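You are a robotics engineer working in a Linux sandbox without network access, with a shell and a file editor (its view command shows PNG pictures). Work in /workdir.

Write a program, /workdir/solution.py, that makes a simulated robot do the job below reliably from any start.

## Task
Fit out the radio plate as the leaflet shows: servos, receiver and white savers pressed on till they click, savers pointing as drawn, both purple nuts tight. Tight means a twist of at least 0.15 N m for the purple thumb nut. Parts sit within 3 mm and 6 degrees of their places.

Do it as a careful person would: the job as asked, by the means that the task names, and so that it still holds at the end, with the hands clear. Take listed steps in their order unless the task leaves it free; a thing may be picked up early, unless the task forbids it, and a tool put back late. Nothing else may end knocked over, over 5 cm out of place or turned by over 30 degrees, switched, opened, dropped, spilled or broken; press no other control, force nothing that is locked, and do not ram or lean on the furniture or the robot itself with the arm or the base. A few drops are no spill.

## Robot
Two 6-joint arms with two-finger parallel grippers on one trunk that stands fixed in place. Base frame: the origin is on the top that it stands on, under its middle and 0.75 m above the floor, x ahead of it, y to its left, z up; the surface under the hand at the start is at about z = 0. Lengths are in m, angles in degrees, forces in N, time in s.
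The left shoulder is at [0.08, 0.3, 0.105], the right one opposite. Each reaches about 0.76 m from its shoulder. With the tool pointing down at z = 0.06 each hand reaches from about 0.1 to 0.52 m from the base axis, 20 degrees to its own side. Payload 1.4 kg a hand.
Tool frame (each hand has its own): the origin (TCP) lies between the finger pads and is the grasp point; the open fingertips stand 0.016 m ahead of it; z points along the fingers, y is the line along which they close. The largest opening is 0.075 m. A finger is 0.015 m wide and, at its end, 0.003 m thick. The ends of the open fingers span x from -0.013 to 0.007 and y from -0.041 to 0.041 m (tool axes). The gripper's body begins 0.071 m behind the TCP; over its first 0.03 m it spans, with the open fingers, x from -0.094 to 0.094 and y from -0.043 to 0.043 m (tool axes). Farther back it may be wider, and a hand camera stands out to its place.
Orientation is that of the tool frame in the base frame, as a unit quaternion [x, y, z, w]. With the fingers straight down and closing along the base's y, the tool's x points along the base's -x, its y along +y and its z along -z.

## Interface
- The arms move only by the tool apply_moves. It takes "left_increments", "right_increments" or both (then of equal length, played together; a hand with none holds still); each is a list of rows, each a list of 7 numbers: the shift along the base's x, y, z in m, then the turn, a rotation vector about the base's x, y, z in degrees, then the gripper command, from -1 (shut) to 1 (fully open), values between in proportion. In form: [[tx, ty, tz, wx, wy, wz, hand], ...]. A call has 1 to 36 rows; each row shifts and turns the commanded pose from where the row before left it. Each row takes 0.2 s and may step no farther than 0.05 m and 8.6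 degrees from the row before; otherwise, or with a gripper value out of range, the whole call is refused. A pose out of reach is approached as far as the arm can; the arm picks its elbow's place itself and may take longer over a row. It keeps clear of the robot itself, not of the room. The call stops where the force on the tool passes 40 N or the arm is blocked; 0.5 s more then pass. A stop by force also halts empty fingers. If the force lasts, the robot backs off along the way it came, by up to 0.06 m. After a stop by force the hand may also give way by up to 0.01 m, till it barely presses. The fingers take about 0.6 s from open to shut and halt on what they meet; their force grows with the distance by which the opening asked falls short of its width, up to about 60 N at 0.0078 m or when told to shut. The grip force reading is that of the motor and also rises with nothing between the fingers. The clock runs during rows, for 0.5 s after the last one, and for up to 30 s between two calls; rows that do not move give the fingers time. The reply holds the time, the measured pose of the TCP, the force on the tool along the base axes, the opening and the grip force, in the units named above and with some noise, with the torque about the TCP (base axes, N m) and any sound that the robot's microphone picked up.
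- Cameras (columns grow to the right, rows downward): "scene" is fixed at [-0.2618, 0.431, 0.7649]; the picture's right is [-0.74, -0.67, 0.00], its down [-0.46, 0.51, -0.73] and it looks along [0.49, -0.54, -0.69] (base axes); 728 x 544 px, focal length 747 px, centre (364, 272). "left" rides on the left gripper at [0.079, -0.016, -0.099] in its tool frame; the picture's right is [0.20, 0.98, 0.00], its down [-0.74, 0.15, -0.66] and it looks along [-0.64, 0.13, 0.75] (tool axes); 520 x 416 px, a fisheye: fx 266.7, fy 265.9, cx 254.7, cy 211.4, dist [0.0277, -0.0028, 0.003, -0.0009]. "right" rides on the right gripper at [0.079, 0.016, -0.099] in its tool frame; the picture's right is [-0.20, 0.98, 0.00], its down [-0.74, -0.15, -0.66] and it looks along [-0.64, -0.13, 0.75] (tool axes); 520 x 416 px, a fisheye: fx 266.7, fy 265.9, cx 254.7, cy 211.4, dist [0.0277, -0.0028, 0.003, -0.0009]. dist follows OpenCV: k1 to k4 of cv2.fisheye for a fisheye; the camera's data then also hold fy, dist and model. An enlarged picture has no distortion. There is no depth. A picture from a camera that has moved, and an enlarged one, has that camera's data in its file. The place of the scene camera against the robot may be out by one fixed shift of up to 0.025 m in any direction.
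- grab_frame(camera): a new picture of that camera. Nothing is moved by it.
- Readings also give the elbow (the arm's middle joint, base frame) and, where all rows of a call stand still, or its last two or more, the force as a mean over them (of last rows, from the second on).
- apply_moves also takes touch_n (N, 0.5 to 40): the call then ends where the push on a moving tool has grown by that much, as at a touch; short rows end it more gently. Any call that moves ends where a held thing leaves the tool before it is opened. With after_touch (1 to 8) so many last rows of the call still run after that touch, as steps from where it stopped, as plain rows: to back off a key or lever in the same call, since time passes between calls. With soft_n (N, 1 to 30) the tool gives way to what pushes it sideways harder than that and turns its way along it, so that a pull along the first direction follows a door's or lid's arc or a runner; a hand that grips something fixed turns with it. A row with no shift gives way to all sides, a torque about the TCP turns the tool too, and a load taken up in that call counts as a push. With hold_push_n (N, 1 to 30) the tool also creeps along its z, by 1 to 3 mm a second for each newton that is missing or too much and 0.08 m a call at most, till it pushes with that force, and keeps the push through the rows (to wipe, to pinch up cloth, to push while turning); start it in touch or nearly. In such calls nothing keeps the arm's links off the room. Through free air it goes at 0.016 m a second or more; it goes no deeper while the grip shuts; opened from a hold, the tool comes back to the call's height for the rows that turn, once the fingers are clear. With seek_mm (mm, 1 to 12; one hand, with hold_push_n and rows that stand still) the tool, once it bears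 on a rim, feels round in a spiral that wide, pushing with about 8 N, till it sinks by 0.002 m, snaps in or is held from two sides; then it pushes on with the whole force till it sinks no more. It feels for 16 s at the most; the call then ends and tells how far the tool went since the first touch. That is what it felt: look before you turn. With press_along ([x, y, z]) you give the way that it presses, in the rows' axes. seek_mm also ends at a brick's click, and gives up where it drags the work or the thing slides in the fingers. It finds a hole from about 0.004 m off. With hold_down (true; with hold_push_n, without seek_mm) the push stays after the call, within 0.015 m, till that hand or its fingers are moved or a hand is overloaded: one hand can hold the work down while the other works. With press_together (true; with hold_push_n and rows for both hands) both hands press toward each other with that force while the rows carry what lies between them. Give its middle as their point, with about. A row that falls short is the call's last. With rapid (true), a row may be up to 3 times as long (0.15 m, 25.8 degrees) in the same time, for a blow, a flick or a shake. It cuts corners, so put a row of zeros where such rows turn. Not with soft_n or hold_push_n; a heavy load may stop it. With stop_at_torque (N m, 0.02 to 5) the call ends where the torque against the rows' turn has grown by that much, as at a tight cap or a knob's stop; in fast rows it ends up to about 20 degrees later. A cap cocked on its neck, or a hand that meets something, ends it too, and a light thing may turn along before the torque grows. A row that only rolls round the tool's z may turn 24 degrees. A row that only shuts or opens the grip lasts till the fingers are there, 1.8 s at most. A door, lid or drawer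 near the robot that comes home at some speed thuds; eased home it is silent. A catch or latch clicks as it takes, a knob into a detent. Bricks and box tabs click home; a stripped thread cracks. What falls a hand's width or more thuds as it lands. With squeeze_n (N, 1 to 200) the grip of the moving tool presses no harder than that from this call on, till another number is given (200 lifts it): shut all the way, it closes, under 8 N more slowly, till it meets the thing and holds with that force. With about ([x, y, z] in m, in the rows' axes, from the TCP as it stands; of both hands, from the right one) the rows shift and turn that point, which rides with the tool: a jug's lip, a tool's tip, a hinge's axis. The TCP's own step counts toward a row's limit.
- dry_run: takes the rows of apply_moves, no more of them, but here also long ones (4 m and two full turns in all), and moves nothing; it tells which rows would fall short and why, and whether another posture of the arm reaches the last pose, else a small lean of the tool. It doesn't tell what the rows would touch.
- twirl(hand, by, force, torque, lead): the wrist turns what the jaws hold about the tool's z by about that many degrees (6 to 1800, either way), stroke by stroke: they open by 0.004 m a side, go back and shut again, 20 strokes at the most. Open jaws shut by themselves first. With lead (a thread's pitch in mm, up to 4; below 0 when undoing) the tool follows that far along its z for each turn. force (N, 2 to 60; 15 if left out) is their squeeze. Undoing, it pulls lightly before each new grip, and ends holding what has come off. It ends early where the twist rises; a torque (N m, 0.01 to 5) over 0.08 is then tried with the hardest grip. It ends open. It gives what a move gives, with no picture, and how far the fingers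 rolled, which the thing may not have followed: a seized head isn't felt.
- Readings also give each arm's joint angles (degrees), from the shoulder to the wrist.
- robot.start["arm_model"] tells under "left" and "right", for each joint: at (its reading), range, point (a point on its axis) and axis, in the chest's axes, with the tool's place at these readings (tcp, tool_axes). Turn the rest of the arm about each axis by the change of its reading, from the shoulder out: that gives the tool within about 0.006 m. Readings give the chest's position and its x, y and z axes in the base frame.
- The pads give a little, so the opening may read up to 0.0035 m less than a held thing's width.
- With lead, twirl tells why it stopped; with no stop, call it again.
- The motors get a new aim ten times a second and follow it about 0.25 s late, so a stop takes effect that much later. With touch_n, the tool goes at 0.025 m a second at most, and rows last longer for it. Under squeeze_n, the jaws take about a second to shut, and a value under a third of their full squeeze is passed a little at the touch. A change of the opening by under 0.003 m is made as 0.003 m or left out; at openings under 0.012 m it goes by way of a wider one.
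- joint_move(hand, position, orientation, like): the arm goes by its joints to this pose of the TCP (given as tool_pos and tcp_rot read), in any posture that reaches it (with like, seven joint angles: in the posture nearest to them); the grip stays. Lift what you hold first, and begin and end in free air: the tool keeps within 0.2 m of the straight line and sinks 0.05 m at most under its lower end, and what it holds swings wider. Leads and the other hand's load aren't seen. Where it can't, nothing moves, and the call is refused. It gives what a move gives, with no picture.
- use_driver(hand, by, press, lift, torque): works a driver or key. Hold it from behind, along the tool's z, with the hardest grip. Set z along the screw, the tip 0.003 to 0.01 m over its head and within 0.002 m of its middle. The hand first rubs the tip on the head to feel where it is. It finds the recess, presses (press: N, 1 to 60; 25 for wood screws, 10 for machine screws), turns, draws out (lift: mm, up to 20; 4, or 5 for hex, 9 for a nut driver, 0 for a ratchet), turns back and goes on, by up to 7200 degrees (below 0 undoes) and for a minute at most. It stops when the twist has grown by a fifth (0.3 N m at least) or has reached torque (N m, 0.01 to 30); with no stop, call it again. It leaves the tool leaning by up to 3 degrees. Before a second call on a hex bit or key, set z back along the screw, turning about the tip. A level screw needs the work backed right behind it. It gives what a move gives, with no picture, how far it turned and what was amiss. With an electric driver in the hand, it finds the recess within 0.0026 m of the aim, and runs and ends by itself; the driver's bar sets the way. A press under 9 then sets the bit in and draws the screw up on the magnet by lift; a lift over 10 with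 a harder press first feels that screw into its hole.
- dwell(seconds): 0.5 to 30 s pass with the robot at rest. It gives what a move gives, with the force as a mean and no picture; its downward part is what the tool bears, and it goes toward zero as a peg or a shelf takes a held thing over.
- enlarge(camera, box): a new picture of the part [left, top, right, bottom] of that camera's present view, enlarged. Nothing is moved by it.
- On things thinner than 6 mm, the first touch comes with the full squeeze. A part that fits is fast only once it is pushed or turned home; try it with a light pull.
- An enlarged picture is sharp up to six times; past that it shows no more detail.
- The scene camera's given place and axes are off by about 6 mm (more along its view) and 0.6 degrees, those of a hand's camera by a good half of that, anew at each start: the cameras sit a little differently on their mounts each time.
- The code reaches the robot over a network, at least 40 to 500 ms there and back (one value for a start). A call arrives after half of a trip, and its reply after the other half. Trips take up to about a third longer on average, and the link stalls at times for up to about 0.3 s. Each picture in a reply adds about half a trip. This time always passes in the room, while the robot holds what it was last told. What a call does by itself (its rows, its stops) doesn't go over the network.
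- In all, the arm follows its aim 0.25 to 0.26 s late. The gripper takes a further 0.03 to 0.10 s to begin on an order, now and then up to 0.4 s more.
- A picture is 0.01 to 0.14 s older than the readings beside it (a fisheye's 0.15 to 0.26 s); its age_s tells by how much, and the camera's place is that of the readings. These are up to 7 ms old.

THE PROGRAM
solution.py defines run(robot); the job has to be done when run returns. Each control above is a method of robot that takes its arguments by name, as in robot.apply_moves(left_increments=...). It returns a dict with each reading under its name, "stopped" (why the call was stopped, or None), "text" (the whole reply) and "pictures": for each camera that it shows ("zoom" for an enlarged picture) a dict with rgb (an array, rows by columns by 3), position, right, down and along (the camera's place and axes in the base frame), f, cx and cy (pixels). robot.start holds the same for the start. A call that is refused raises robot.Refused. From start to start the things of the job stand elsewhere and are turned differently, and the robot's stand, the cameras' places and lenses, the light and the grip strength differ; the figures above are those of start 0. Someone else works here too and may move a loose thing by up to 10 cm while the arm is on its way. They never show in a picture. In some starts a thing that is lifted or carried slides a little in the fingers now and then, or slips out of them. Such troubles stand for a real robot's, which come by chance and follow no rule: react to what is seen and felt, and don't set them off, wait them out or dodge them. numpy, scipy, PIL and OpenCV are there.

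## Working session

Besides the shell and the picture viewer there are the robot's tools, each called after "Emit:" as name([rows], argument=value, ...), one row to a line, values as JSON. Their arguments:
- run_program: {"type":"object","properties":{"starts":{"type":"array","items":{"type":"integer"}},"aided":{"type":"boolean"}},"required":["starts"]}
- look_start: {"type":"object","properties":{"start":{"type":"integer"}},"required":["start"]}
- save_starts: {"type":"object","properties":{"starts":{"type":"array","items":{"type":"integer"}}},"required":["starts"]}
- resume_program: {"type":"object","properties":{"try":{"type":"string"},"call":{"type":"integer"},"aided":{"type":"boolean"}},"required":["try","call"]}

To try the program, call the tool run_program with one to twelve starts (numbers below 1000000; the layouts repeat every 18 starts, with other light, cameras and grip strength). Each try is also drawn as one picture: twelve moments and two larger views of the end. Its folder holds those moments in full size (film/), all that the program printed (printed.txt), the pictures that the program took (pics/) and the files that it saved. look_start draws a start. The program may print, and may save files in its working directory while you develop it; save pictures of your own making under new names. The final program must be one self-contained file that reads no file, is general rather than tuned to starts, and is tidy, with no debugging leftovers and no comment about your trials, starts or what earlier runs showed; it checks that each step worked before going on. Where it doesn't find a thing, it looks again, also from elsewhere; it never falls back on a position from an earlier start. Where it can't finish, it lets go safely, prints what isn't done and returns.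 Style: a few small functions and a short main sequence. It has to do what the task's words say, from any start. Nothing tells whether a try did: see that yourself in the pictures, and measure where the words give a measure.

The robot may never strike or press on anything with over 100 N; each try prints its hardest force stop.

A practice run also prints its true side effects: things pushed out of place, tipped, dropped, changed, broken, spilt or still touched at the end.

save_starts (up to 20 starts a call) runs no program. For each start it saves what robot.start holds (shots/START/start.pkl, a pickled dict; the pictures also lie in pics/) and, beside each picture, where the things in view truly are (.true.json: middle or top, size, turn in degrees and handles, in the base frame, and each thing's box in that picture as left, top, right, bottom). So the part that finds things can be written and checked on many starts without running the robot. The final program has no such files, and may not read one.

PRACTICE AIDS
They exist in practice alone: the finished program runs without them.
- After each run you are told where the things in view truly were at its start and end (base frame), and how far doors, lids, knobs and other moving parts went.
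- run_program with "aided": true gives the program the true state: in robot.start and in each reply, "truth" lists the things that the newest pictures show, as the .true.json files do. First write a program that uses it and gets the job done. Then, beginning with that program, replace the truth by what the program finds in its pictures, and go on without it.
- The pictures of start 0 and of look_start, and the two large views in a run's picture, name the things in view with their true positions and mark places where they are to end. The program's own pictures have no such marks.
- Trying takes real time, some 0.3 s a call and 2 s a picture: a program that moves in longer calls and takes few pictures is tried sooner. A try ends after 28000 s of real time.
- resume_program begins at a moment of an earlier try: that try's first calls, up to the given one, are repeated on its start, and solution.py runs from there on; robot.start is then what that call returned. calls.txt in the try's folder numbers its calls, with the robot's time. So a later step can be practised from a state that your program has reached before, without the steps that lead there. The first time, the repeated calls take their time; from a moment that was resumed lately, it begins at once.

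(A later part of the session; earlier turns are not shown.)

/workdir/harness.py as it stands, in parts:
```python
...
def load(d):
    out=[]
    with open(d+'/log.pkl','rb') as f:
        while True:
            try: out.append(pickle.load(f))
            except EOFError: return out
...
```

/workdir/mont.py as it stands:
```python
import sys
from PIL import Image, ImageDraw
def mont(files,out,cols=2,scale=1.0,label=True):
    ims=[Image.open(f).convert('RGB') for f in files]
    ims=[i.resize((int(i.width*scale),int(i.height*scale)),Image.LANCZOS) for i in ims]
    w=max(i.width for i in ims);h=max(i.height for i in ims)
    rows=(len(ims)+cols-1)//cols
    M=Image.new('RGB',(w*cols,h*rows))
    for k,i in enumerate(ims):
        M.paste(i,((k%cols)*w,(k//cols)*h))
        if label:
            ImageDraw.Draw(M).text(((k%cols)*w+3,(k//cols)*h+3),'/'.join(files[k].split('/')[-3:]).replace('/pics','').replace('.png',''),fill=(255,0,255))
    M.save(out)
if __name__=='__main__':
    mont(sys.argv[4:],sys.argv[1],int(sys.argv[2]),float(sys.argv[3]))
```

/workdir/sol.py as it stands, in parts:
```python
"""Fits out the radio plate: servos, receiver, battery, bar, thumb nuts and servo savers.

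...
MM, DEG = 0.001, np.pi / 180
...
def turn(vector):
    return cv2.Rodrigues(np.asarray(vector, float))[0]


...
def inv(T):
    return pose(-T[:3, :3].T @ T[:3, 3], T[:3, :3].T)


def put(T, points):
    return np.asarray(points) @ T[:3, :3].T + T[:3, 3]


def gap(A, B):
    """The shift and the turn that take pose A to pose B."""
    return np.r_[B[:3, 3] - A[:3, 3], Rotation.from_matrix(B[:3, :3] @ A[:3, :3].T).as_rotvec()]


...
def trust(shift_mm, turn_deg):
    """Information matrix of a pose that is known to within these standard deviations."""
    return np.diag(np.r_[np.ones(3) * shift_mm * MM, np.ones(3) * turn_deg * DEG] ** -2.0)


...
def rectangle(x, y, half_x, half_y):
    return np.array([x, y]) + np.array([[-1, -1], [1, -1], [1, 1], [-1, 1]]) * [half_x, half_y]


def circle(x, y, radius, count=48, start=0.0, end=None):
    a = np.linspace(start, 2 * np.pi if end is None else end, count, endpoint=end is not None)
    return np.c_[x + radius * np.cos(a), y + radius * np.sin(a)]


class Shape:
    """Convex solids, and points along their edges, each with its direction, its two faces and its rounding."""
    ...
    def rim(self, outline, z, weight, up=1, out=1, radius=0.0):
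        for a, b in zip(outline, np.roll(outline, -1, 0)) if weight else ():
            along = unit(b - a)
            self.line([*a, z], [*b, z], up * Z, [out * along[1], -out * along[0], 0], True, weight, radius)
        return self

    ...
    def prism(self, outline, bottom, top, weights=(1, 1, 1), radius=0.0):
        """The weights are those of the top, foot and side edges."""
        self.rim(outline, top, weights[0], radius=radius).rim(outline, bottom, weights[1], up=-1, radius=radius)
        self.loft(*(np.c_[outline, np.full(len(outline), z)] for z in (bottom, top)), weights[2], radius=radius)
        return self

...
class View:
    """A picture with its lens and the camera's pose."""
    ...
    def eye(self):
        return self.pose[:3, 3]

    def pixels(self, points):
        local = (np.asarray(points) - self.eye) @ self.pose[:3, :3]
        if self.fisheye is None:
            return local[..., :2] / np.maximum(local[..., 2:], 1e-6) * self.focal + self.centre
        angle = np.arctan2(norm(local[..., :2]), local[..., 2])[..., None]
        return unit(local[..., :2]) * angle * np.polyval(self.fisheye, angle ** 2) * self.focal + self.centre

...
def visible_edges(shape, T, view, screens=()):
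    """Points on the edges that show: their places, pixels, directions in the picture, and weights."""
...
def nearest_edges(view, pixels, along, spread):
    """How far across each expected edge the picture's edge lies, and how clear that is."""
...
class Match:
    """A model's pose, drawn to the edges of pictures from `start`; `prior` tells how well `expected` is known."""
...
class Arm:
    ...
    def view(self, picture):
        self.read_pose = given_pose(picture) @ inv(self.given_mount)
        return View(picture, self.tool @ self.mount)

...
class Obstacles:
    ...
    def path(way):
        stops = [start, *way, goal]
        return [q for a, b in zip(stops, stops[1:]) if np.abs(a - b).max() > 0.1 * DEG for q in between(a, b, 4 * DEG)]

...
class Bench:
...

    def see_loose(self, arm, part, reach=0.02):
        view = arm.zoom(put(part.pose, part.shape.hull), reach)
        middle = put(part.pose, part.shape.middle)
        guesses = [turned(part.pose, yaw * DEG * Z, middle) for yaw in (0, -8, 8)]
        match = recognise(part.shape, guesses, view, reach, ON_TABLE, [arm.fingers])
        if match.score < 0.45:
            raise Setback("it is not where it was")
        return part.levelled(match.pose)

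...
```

View /workdir/tmp/a.png

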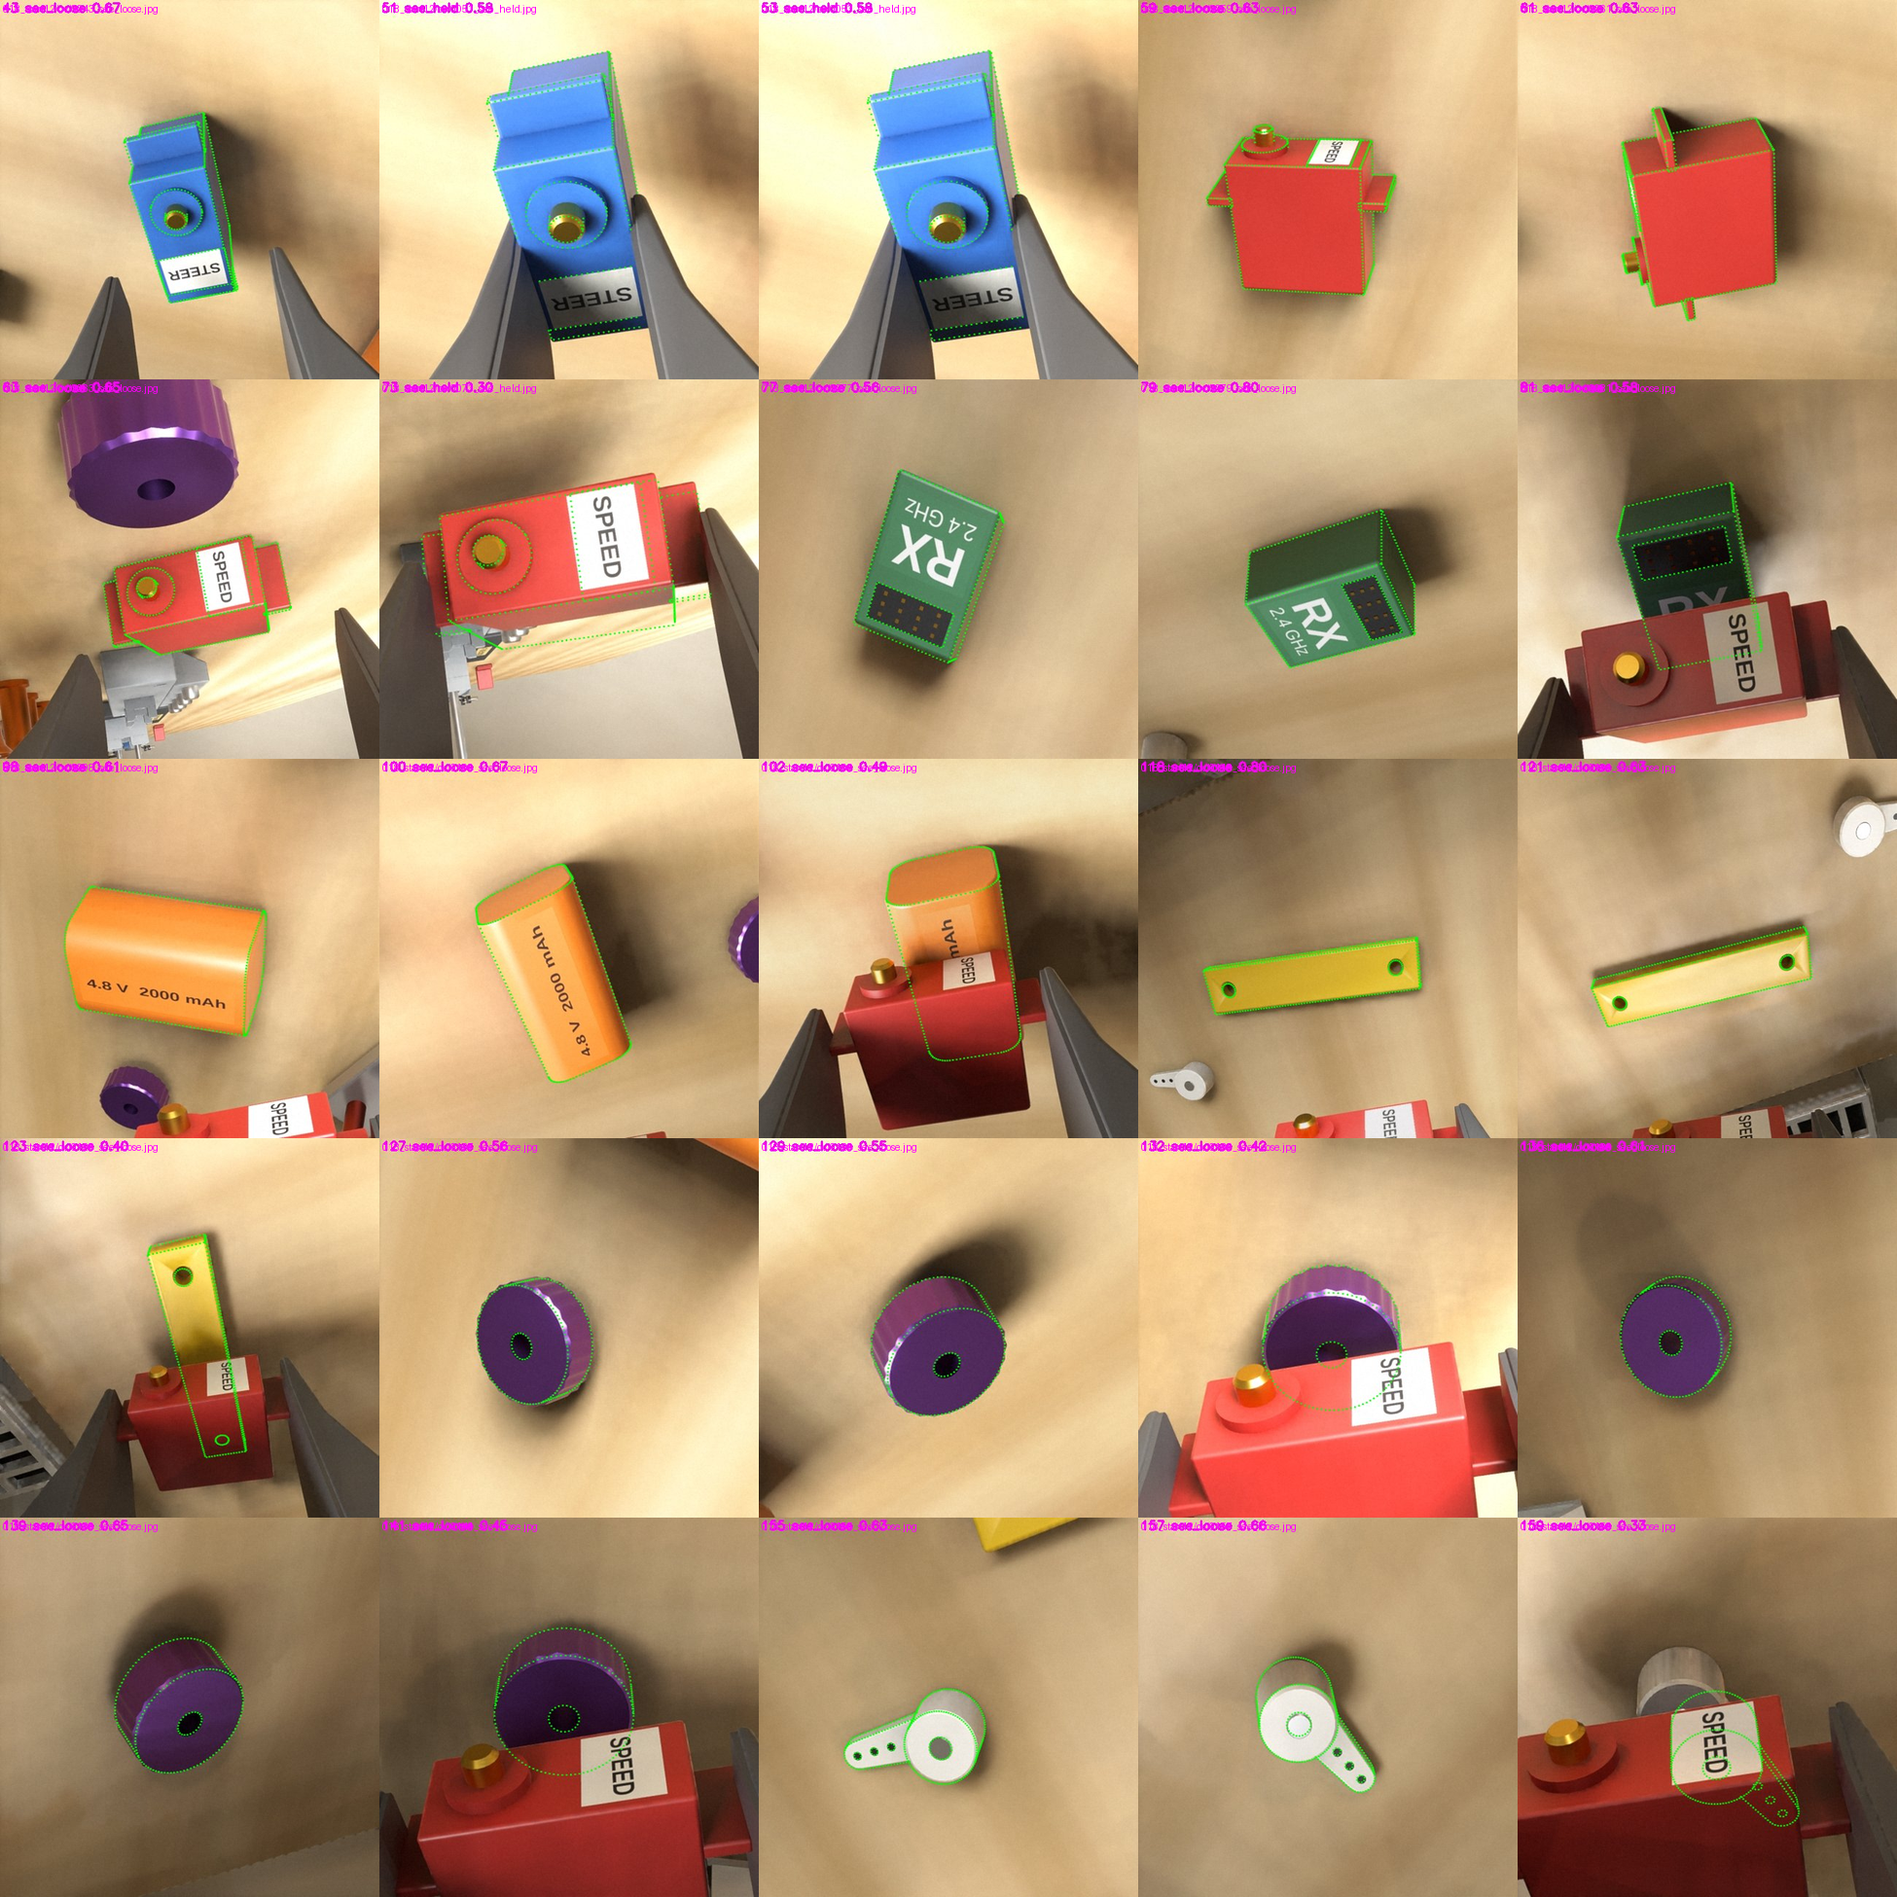

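```bash
cd /workdir; python3 - <<'E'
from harness import *
np.set_printoptions(precision=1,suppress=True,linewidth=200)
for n,name,k,r in load('runs/018_start7'):
    if name=='apply_moves' and (95<=n<=108 or 136<=n<=149 or 157<=n<=171 or 115<n<122):
        rows=np.array(k['right_increments']); print(n,len(rows),rows[:,:3].sum(0)*1e3,np.array(r['right_tool_pos'])*1e3,r['right_width'],r['right_contact_force'],np.delete(r['right_joint angles'],2))
E
python3 mont.py tmp/a.png 5 0.7 $(ls runs/018_start7/ov/*.jpg | tail -n 17 | grep -v -e 0111 -e 0113 )
```

```text
96 6 [ 0.  -0.7 -1. ] [ 235.  -289.4   58.3] 0.0403 [3.9, 0.4, 1.0] [ 14.6 -12.1 130.9  63.2  89.9 -50.9]
97 5 [0. 0. 0.] [ 235.  -289.5   58.2] 0.0403 [2.4, 1.0, 0.8] [ 14.6 -12.2 131.   63.2  89.9 -51.1]
98 5 [-0.1  0.1  0. ] [ 235.  -289.4   58.1] 0.0403 [2.1, 0.4, 1.4] [ 14.6 -12.2 131.   63.2  89.9 -51.1]
99 5 [-0.  0.  0.] [ 235.1 -289.3   58. ] 0.0403 [1.8, 0.1, 1.4] [ 14.6 -12.2 131.   63.1  89.9 -51.1]
100 5 [-0.4  0.2  0. ] [ 235.5 -289.1   57.3] 0.0403 [2.4, 0.4, 1.6] [ 14.6 -12.2 131.2  62.8  89.8 -51.1]
101 5 [-0.1  0.   0. ] [ 235.4 -289.    57.2] 0.0403 [1.5, 0.3, 0.5] [ 14.7 -12.2 131.2  62.8  89.8 -51.1]
102 9 [ -2.4  -0.7 -28.7] [ 234.8 -288.1   32.9] 0.0403 [0.1, 0.3, 1.9] [ 15.  -10.1 135.5  56.7  89.9 -51. ]
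103 5 [2.8 0.  4. ] [ 234.6 -288.4   32.6] 0.0403 [3.3, 0.9, 1.5] [ 14.9 -10.2 135.6  56.6  89.8 -51. ]
104 5 [-0.   0.1  0.1] [ 234.1 -288.6   32. ] 0.0403 [3.7, 1.2, 1.2] [ 15.  -10.4 135.9  56.4  89.9 -51.1]
105 5 [-0.5  0.5 -0.1] [ 234.2 -288.2   31.9] 0.0403 [2.9, 0.3, 1.0] [ 15.  -10.4 135.9  56.3  89.8 -51. ]
106 5 [ 0.4 -0.4 -0. ] [ 234.1 -288.3   31.9] 0.0403 [0.1, -0.5, 0.8] [ 15.  -10.4 135.9  56.4  89.8 -51. ]
107 3 [0. 0. 0.] [ 234.1 -288.4   31.8] 0.0 [2.7, 0.7, 0.1] [ 15.  -10.4 135.9  56.3  89.8 -51. ]
108 3 [0. 0. 0.] [ 234.  -288.5   31.7] 0.0502 [2.0, 0.9, 0.4] [ 14.9 -10.4 136.   56.3  89.8 -51. ]
117 7 [ 2.6  4.6 -6.2] [439.9  -6.8  58.2] 0.0401 [-3.4, -3.7, -1.4] [ 42.8  53.8  41.4  86.9  89.8 -95.3]
118 5 [ 2.1  0.1 13. ] [442.1  -5.2  61.9] 0.0401 [-1.0, -0.4, -0.5] [ 42.8  53.8  40.6  86.9  89.8 -95.2]
119 6 [-0.1  0.1 -0. ] [444.1  -3.5  67.1] 0.0401 [-4.5, -3.5, -2.2] [ 42.8  53.9  39.1  87.4  89.8 -95.2]
120 7 [ 0.1  0.4 -0.1] [444.5  -2.9  67.6] 0.0401 [-4.3, -3.6, -2.9] [ 42.8  53.9  39.   87.4  89.8 -95.1]
121 7 [ 0.6 -0.1  0.1] [446.2  -1.7  71.9] 0.0401 [2.2, 3.2, 1.2] [ 42.8  53.8  38.1  87.5  89.8 -95.2]
137 6 [-0.3  2.4  3.4] [405.2 -84.1  30.1] 0.0315 [4.0, 0.6, 0.5] [ 25.9  32.2  84.8  66.1  89.7 105.6]
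138 6 [-0.9 -0.2  0. ] [406.  -83.3  29.9] 0.0315 [3.4, 1.5, 1.0] [ 25.9  32.2  84.8  65.8  89.7 105.5]
139 6 [-0. -0.  0.] [404.6 -83.   28.8] 0.0315 [4.2, 1.6, 0.3] [ 26.1  32.2  85.1  65.7  89.7 105.5]
140 6 [-0.2 -0.1 -0. ] [404.6 -82.9  28.8] 0.0315 [3.5, 1.1, 0.0] [ 26.1  32.2  85.1  65.7  89.7 105.5]
141 6 [0. 0. 0.] [404.5 -82.9  28.7] 0.0315 [3.0, 0.1, 0.0] [ 26.1  32.2  85.1  65.7  89.7 105.5]
142 6 [-0.2 -0.1 -0. ] [404.4 -82.8  28.4] 0.0315 [2.7, -0.9, 0.0] [ 26.1  32.2  85.1  65.7  89.7 105.5]
143 6 [  0.3   0.2 -24.8] [407.  -81.2  26.5] 0.0315 [3.0, 0.1, 11.6] [ 26.1  31.7  86.5  63.4  89.6 105.3]
144 6 [0. 0. 0.] [407.  -81.2  26.5] 0.0315 [3.1, 0.4, 12.4] [ 26.1  31.6  86.6  63.3  89.6 105.2]
145 6 [0. 0. 0.] [407.1 -81.3  26.5] 0.0315 [3.2, 1.0, 10.2] [ 26.1  31.6  86.7  63.2  89.5 105.2]
146 6 [0. 0. 0.] [407.2 -81.4  26.5] 0.0315 [4.3, 0.2, 11.8] [ 26.   31.5  86.8  63.1  89.5 105.1]
147 6 [0. 0. 0.] [407.1 -81.2  26.5] 0.0315 [1.4, -0.6, 10.7] [ 26.   31.5  86.8  63.   89.4 105.1]
148 3 [0. 0. 0.] [403.  -82.4  26.5] 0.0 [1.8, -0.8, 10.2] [ 26.   31.4  87.1  63.6  89.  104.8]
149 3 [0. 0. 0.] [420.2 -76.9  27.7] 0.05 [2.7, 0.1, 9.2] [ 25.7  31.2  87.1  59.4  89.3 104.9]
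158 6 [-6.5 -4.  -3.2] [326.1  66.5  28.1] 0.0311 [4.1, 5.0, 1.2] [48.5 45.7 62.9 75.2 89.8 98.3]
159 7 [-1.   0.8  0.3] [325.   65.9  26.8] 0.0311 [3.9, 4.3, 1.0] [48.5 45.7 63.2 75.1 89.8 98.2]
160 7 [ 0.7 -0.6 -0.2] [324.1  64.5  22.8] 0.0311 [4.1, 4.6, -0.7] [48.5 45.6 64.2 74.4 89.8 98.1]
161 8 [-8.2 -0.8 21.7] [317.   63.2  45.1] 0.0311 [4.5, 4.3, 0.0] [49.  41.  67.1 73.7 89.8 97.9]
162 4 [2.3 4.2 2.3] [316.1  64.8  45.1] 0.0311 [2.6, 2.2, -0.8] [49.2 41.  67.1 73.7 89.8 98. ]
163 8 [  6.   -6.1 -60.9] [322.4  67.2  20.2] 0.0311 [-1.8, -0.1, 6.2] [48.8 44.2 67.3 71.1 89.6 98. ]
164 4 [ 0.3  2.3 11.8] [322.3  67.3  20.7] 0.0311 [1.3, 2.3, 5.8] [48.7 44.1 67.4 71.  89.5 98. ]
165 4 [ 0.2  0.2 -0. ] [322.3  67.4  20.7] 0.0311 [3.6, 3.9, 7.5] [48.7 44.  67.6 70.8 89.5 98. ]
166 4 [-0.2 -0.2  0. ] [322.3  67.5  20.7] 0.0311 [4.1, 3.0, 7.1] [48.7 44.  67.7 70.8 89.4 98. ]
167 4 [-0. -0.  0.] [322.3  67.5  20.7] 0.0311 [3.5, 3.0, 6.5] [48.7 43.9 67.7 70.7 89.4 98. ]
168 3 [0. 0. 0.] [321.5  67.3  21.2] 0.0138 [0.1, -0.7, 4.6] [48.7 43.9 67.7 70.9 89.3 97.8]
169 9 [ 6.7  4.8 39.1] [328.9  72.5  47.8] 0.0138 [-5.8, -4.5, -1.8] [48.5 45.5 58.7 78.  89.2 97.8]
171 3 [0. 0. 0.] [329.3  73.1  50.5] 0.0498 [-4.8, -4.6, -1.4] [48.4 45.6 58.  78.6 89.1 97.8]
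```

```bash
cd /workdir; cat > fitdims.py <<'E'
import sys,pickle,glob; sys.path.insert(0,'/workdir')
from sol import *
np.set_printoptions(precision=2,suppress=True,linewidth=200)
U=np.r_[[MM]*3,[DEG]*3]
def fits(pattern):
    out=[]
    for f in sorted(glob.glob('/workdir/runs/'+pattern+'/fits.pkl')):
        with open(f,'rb') as h:
            while True:
                try: e=pickle.load(h)
                except EOFError: break
                e['run']=f.split('/')[-2]; e['view']=View(e['pic'],e['cam']); out.append(e)
    return out
def rows(shape,T,view,screens,spread,dshapes):
    P,px,al,w=visible_edges(shape,T,view,screens)
    if not len(P): return None
    ac=al[:,::-1]*[-1,1]
    sl=np.stack([((view.pixels(P+1e-5*a)-px)*ac).sum(1)/1e-5 for a in (X,Y,Z)],1)
    off,clear=nearest_edges(view,px,al,spread); B=[]
    from scipy.spatial import cKDTree
    for s2,h in dshapes:
        P2=visible_edges(s2,T,view,screens)[0]; d,i=cKDTree(P2).query(P); D=np.where((d<abs(h)*MM*3)[:,None],P2[i]-P,0)/h
        B.append((D*sl).sum(1))
    return np.c_[sl,np.cross(P-T[:3,3],sl)],np.array(B).T,off,w*clear/(1+(off/spread)**2)**2/(1.5*spread)**2
def refine(make,p,free,E,prior,spreads=(3,2.5,2,1.5,1.2,1.2,1.2),reg=2.0):
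    p=dict(p)
    for sg in spreads:
        S=make(p); ds=[]
        for k in free:
            for h in (.002,-.002):
                S2=make({**p,k:p[k]+h})
                if len(S2.edges)==len(S.edges): break
            ds.append((S2,h))
        H=np.eye(len(free))/reg**2; g=np.zeros(len(free))
        for e in E:
            info,T0=prior(e)
            m=Match([(S,e['view'])],e['pose'],info,T0,e['screens'],(sg*1.5,sg,sg)); e['pose'],e['score']=m.pose,m.score
            r=rows(S,e['pose'],e['view'],e['screens'],sg,ds)
            if r is None: continue
            A,B,o,w=r; Haa=A.T@(A*w[:,None])+info; Hab=A.T@(B*w[:,None]); ga=A.T@(w*o)+info@gap(e['pose'],T0)
            H+=B.T@(B*w[:,None])-Hab.T@np.linalg.solve(Haa,Hab); g+=B.T@(w*o)-Hab.T@np.linalg.solve(Haa,ga)
        for k,x in zip(free,np.linalg.solve(H,g)*1.2): p[k]=round(float(p[k]+x),3)
    print('score %.3f n=%d'%(np.mean([e['score'] for e in E]),len(E)),' '.join('%s=%.2f(%.2f)'%(k,p[k],s) for k,s in zip(free,np.sqrt(np.diag(np.linalg.inv(H))))))
    return p
def show(S,E,out,cols=4,scale=1.0):
    from PIL import Image
    ims=[]
    for e in E:
        img=e['view'].rgb.copy()
        for u in visible_edges(S,e['pose'],e['view'],e['screens'])[1]: cv2.circle(img,tuple(np.round(u*16).astype(int)),10,(0,255,0),-1,cv2.LINE_AA,4)
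        cv2.putText(img,'%s %d %.2f'%(e['run'],e['n'],e['score']),(3,16),0,.5,(255,0,255),1); ims.append(cv2.resize(img,(int(520*scale),)*2))
    while len(ims)%cols: ims.append(ims[0]*0)
    Image.fromarray(np.vstack([np.hstack(ims[i:i+cols]) for i in range(0,len(ims),cols)])).save(out)
def servo_p(p):
    s=Shape(1.0).prism(rectangle(0,0,p['a'],p['b']),0,p['h'],radius=p['r'])
    for y in (-1,1): s.prism(rectangle(0,y*(p['fb']+19)/2,p['fa'],(p['fb']-19)/2),p['f0'],p['f1'],radius=p['fr'])
    s.prism(circle(0,p['sy'],p['br']),p['h'],p['bh'],(.7,0,.7)); s.prism(circle(0,p['sy'],p['sr'],24),p['bh'],p['sh'],(2,1,2),p['srr'])
    return s.rim(rectangle(0,p['ly'],p['la'],p['lb']),p['h']+p['lz'],1.5)
SERVO=dict(a=10,b=20,h=38,r=.8,fb=27,fa=10,f0=26,f1=28.5,fr=.6,sy=-10,br=6.7,bh=40,sr=2.8,sh=44,srr=.6,ly=10.65,la=9.9,lb=6.25,lz=0)
def rx_p(p): return Shape(1.0).prism(rectangle(0,0,p['a'],p['b']),0,p['h'],radius=p['r']).rim(rectangle(0,p['ly'],p['la'],p['lb']),p['h']+p['lz'],2)
RX=dict(a=13,b=18,h=17,r=1,ly=10.9,la=10.2,lb=4.2,lz=0)
def bat_p(p):
    s=Shape(1.2); s.axes=turn(np.pi/2*X)
    return s.prism(np.vstack([circle(x,z,p['c'],8,k*np.pi/2,(k+1)*np.pi/2) for k,(x,z) in enumerate(np.roll(rectangle(0,p['h']/2,p['a']-p['c'],p['h']/2-p['c']),2,0))]),-p['b'],p['b'],radius=p['r'])
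BAT=dict(a=14.5,b=26,h=29,c=7,r=.3)
def bar_p(p):
    s=Shape(1.2).prism(rectangle(0,0,p['a'],p['b']),0,p['h'],radius=p['r'])
    for y in (-p['y'],p['y']): s.rim(circle(0,y,p['hr'],24),p['h'],3,out=-1).rim(circle(0,y,p['hr'],24),0,3,up=-1,out=-1)
    return s
BAR=dict(a=9,b=44,h=8,r=.8,y=35,hr=2.75)
def nut_p(p):
    s=Shape(.8).prism(circle(0,0,p['R']),p['z'],p['h'],radius=p['r']).prism(circle(0,0,p['n']),0,p['z'],(0,1,1))
    return s.rim(circle(0,0,p['hr'],24),p['h'],3,out=-1).rim(circle(0,0,p['hr'],24),0,3,up=-1,out=-1)
NUT=dict(R=12,z=5,h=15,r=.3,n=6.5,hr=2.65)
def saver_p(p):
    s=Shape(.7).prism(circle(0,0,p['R']),0,p['h'],radius=p['r'])
    s.prism(np.vstack([circle(0,p['y1'],p['w1'],9,np.pi,2*np.pi),[[p['w0'],-5],[-p['w0'],-5]]]),p['a0'],p['a1'],radius=p['ar'])
    for k in ('d0','d1','d2'): s.rim(circle(0,p[k],p['dr'],8),p['a1'],2,out=-1)
    return s.rim(circle(0,0,p['hr'],24),p['h']+p['hz'],2,out=-1)
SAVER=dict(R=7.5,h=12,r=.1,y1=-20.85,w1=3,w0=4.5,a0=0,a1=3.45,ar=.1,d0=-12.9,d1=-16.9,d2=-20.85,dr=.85,hr=2.3,hz=0)
def plate_p(p):
    s=Shape(2.5).prism(rectangle(0,0,p['ba'],p['bb']),p['b0'],p['b1'],(.5,.3,.3),p['br']); s.prism(rectangle(0,0,p['da'],p['db']),42-p['dt'],42,(1,0.3,0),p['dr'])
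    for x in (p['w0'],p['w1']): s.rim(rectangle(x,0,p['wa'],p['wb']),42,.7,out=-1)
    for x,a,b,t in ((p['rx'],p['ra'],p['rb'],p['rt']),(p['px'],p['pa'],p['pb'],p['pt'])):
        s.prism(rectangle(x,0,a,b),42,t,(1.5,1.5,1.5),p['tr']); s.rim(rectangle(x,0,a-p['wall'],b-p['wall']),t-p['wz'],.5,out=-1)
    for y in (-p['sy'],p['sy']): s.prism(circle(p['sx'],y,p['sr'],24),42,p['st'],(1,0,1),p['srr'])
    return s
PL=dict(ba=100,bb=48,b0=0,b1=10,br=.5,da=96,db=44,dt=2,dr=.01,w0=-74,w1=-30,wa=10.3,wb=20.35,rx=14,ra=16.4,rb=21.45,rt=49.7,px=66,pa=18.1,pb=29.6,pt=52.8,tr=.01,wall=2.9,wz=0,sy=35,sx=66,sr=2.5,st=90,srr=1.5)
E
cat > tmp/r1.py <<'E'
from fitdims import *
F=fits('018*')
bad={('018_start12',n) for n in (73,81,102,123,132,141,159,167)}
F=[e for e in F if e['score']>.45 and (e['run'],e['n']) not in bad]
loose=lambda e:(trust(10,3),e['pose'])
def get(k): return [e for e in F if e['shape']==k]
def z(E,S): print('  z',np.array([put(e['pose'],S.hull)[:,2].min() for e in E if e['what']=='see_loose'])/MM)
E=get('plate'); p=refine(plate_p,PL,[k for k in PL if k not in('da','dr')],E,loose)
for k,make,P,fixed in (('servo',servo_p,SERVO,('b','a')),('receiver',rx_p,RX,('b','a')),('battery',bat_p,BAT,('b','a')),('bar',bar_p,BAR,('y',)),('nut',nut_p,NUT,('R','n','h')),('saver',saver_p,SAVER,('R',))):
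    E=get(k); p=refine(make,P,[q for q in P if q not in fixed],E,loose); z(E,make(p))
    if k in('nut','saver'): show(make(p),E[:8],'tmp/%s.png'%k)
E
PYTHONPATH=. python3 tmp/r1.py; python3 mont.py tmp/a.png 1 0.9 tmp/nut.png tmp/saver.png
```

```text
Traceback (most recent call last):
  File "/workdir/tmp/r1.py", line 1, in <module>
    from fitdims import *
  File "/workdir/fitdims.py", line 2, in <module>
    from sol import *
  File "/workdir/sol.py", line 9, in <module>
    import cv2
ModuleNotFoundError: No module named 'cv2'
Traceback (most recent call last):
  File "/workdir/mont.py", line 15, in <module>
    mont(sys.argv[4:],sys.argv[1],int(sys.argv[2]),float(sys.argv[3]))
    ~~~~^^^^^^^^^^^^^^^^^^^^^^^^^^^^^^^^^^^^^^^^^^^^^^^^^^^^^^^^^^^^^^
  File "/workdir/mont.py", line 4, in mont
    ims=[Image.open(f).convert('RGB') for f in files]
         ~~~~~~~~~~^^^
FileNotFoundError: [Errno 2] No such file or directory: 'tmp/nut.png'
```

```bash
cd /workdir; cat > py <<'E'
#!/bin/bash
PYTHONPATH=/workdir:$PYTHONPATH exec python3 "$@"
E
chmod +x py; time ./py tmp/r1.py; python3 mont.py tmp/a.png 1 0.9 tmp/nut.png tmp/saver.png
```

```text
score 0.749 n=12 ba=99.87(0.15) bb=48.16(0.13) b0=5.72(0.76) b1=11.14(0.45) br=1.90(0.73) db=43.83(0.05) dt=0.02(0.28) w0=-73.36(0.18) w1=-29.44(0.17) wa=9.89(0.12) wb=20.42(0.14) rx=13.96(0.13) ra=16.58(0.09) rb=21.56(0.07) rt=49.46(0.20) px=66.08(0.08) pa=18.25(0.08) pb=29.69(0.07) pt=52.38(0.19) tr=0.03(0.28) wall=2.92(2.00) wz=0.95(2.00) sy=35.03(0.07) sx=66.08(0.10) sr=2.57(0.03) st=89.61(0.43) srr=-0.12(0.57)
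score 0.759 n=18 h=37.65(0.05) r=0.68(0.08) fb=27.04(0.05) fa=9.49(0.04) f0=25.65(0.06) f1=28.16(0.06) fr=0.65(0.14) sy=-10.03(0.04) br=6.57(0.03) bh=39.70(0.07) sr=2.81(0.03) sh=43.40(0.09) srr=0.23(0.20) ly=10.09(0.03) la=9.75(0.03) lb=6.15(0.02) lz=0.05(0.04)
  z [-0.79 -0.71 -0.93 -1.32  0.24 -0.02  2.55 -1.4  -2.01  1.17  1.21  0.77]
score 0.793 n=4 h=17.02(0.17) r=1.45(0.21) ly=11.31(0.06) la=9.95(0.05) lb=4.18(0.03) lz=0.18(0.12)
  z [-0.43 -0.79  0.54  0.24]
score 0.777 n=7 h=29.06(0.17) c=7.59(0.13) r=0.34(0.17)
  z [ 0.16 -1.6  -2.44 -2.92 -1.84]
score 0.833 n=2 a=9.25(0.11) b=44.12(0.17) h=6.08(0.47) r=1.51(0.53) hr=2.85(0.05)
  z [0.36 0.48]
score 0.712 n=10 z=4.71(0.14) r=1.18(0.14) hr=2.69(0.02)
  z [10.88  8.13  8.61  6.    9.18  8.42  6.02  7.86  8.73  6.06]
score 0.748 n=10 h=10.73(0.16) r=-0.01(0.12) y1=-20.83(0.09) w1=2.97(0.05) w0=4.51(0.05) a0=-0.60(0.13) a1=2.91(0.12) ar=0.33(0.15) d0=-12.92(0.06) d1=-16.89(0.07) d2=-20.87(0.08) dr=0.87(0.02) hr=2.35(0.02) hz=0.80(0.07)
  z [-0.25  0.05  5.2   4.24  2.06  1.2  -1.04  3.58  4.09  2.54]
real	0m18.641s
user	0m18.487s
sys	0m0.284s
```

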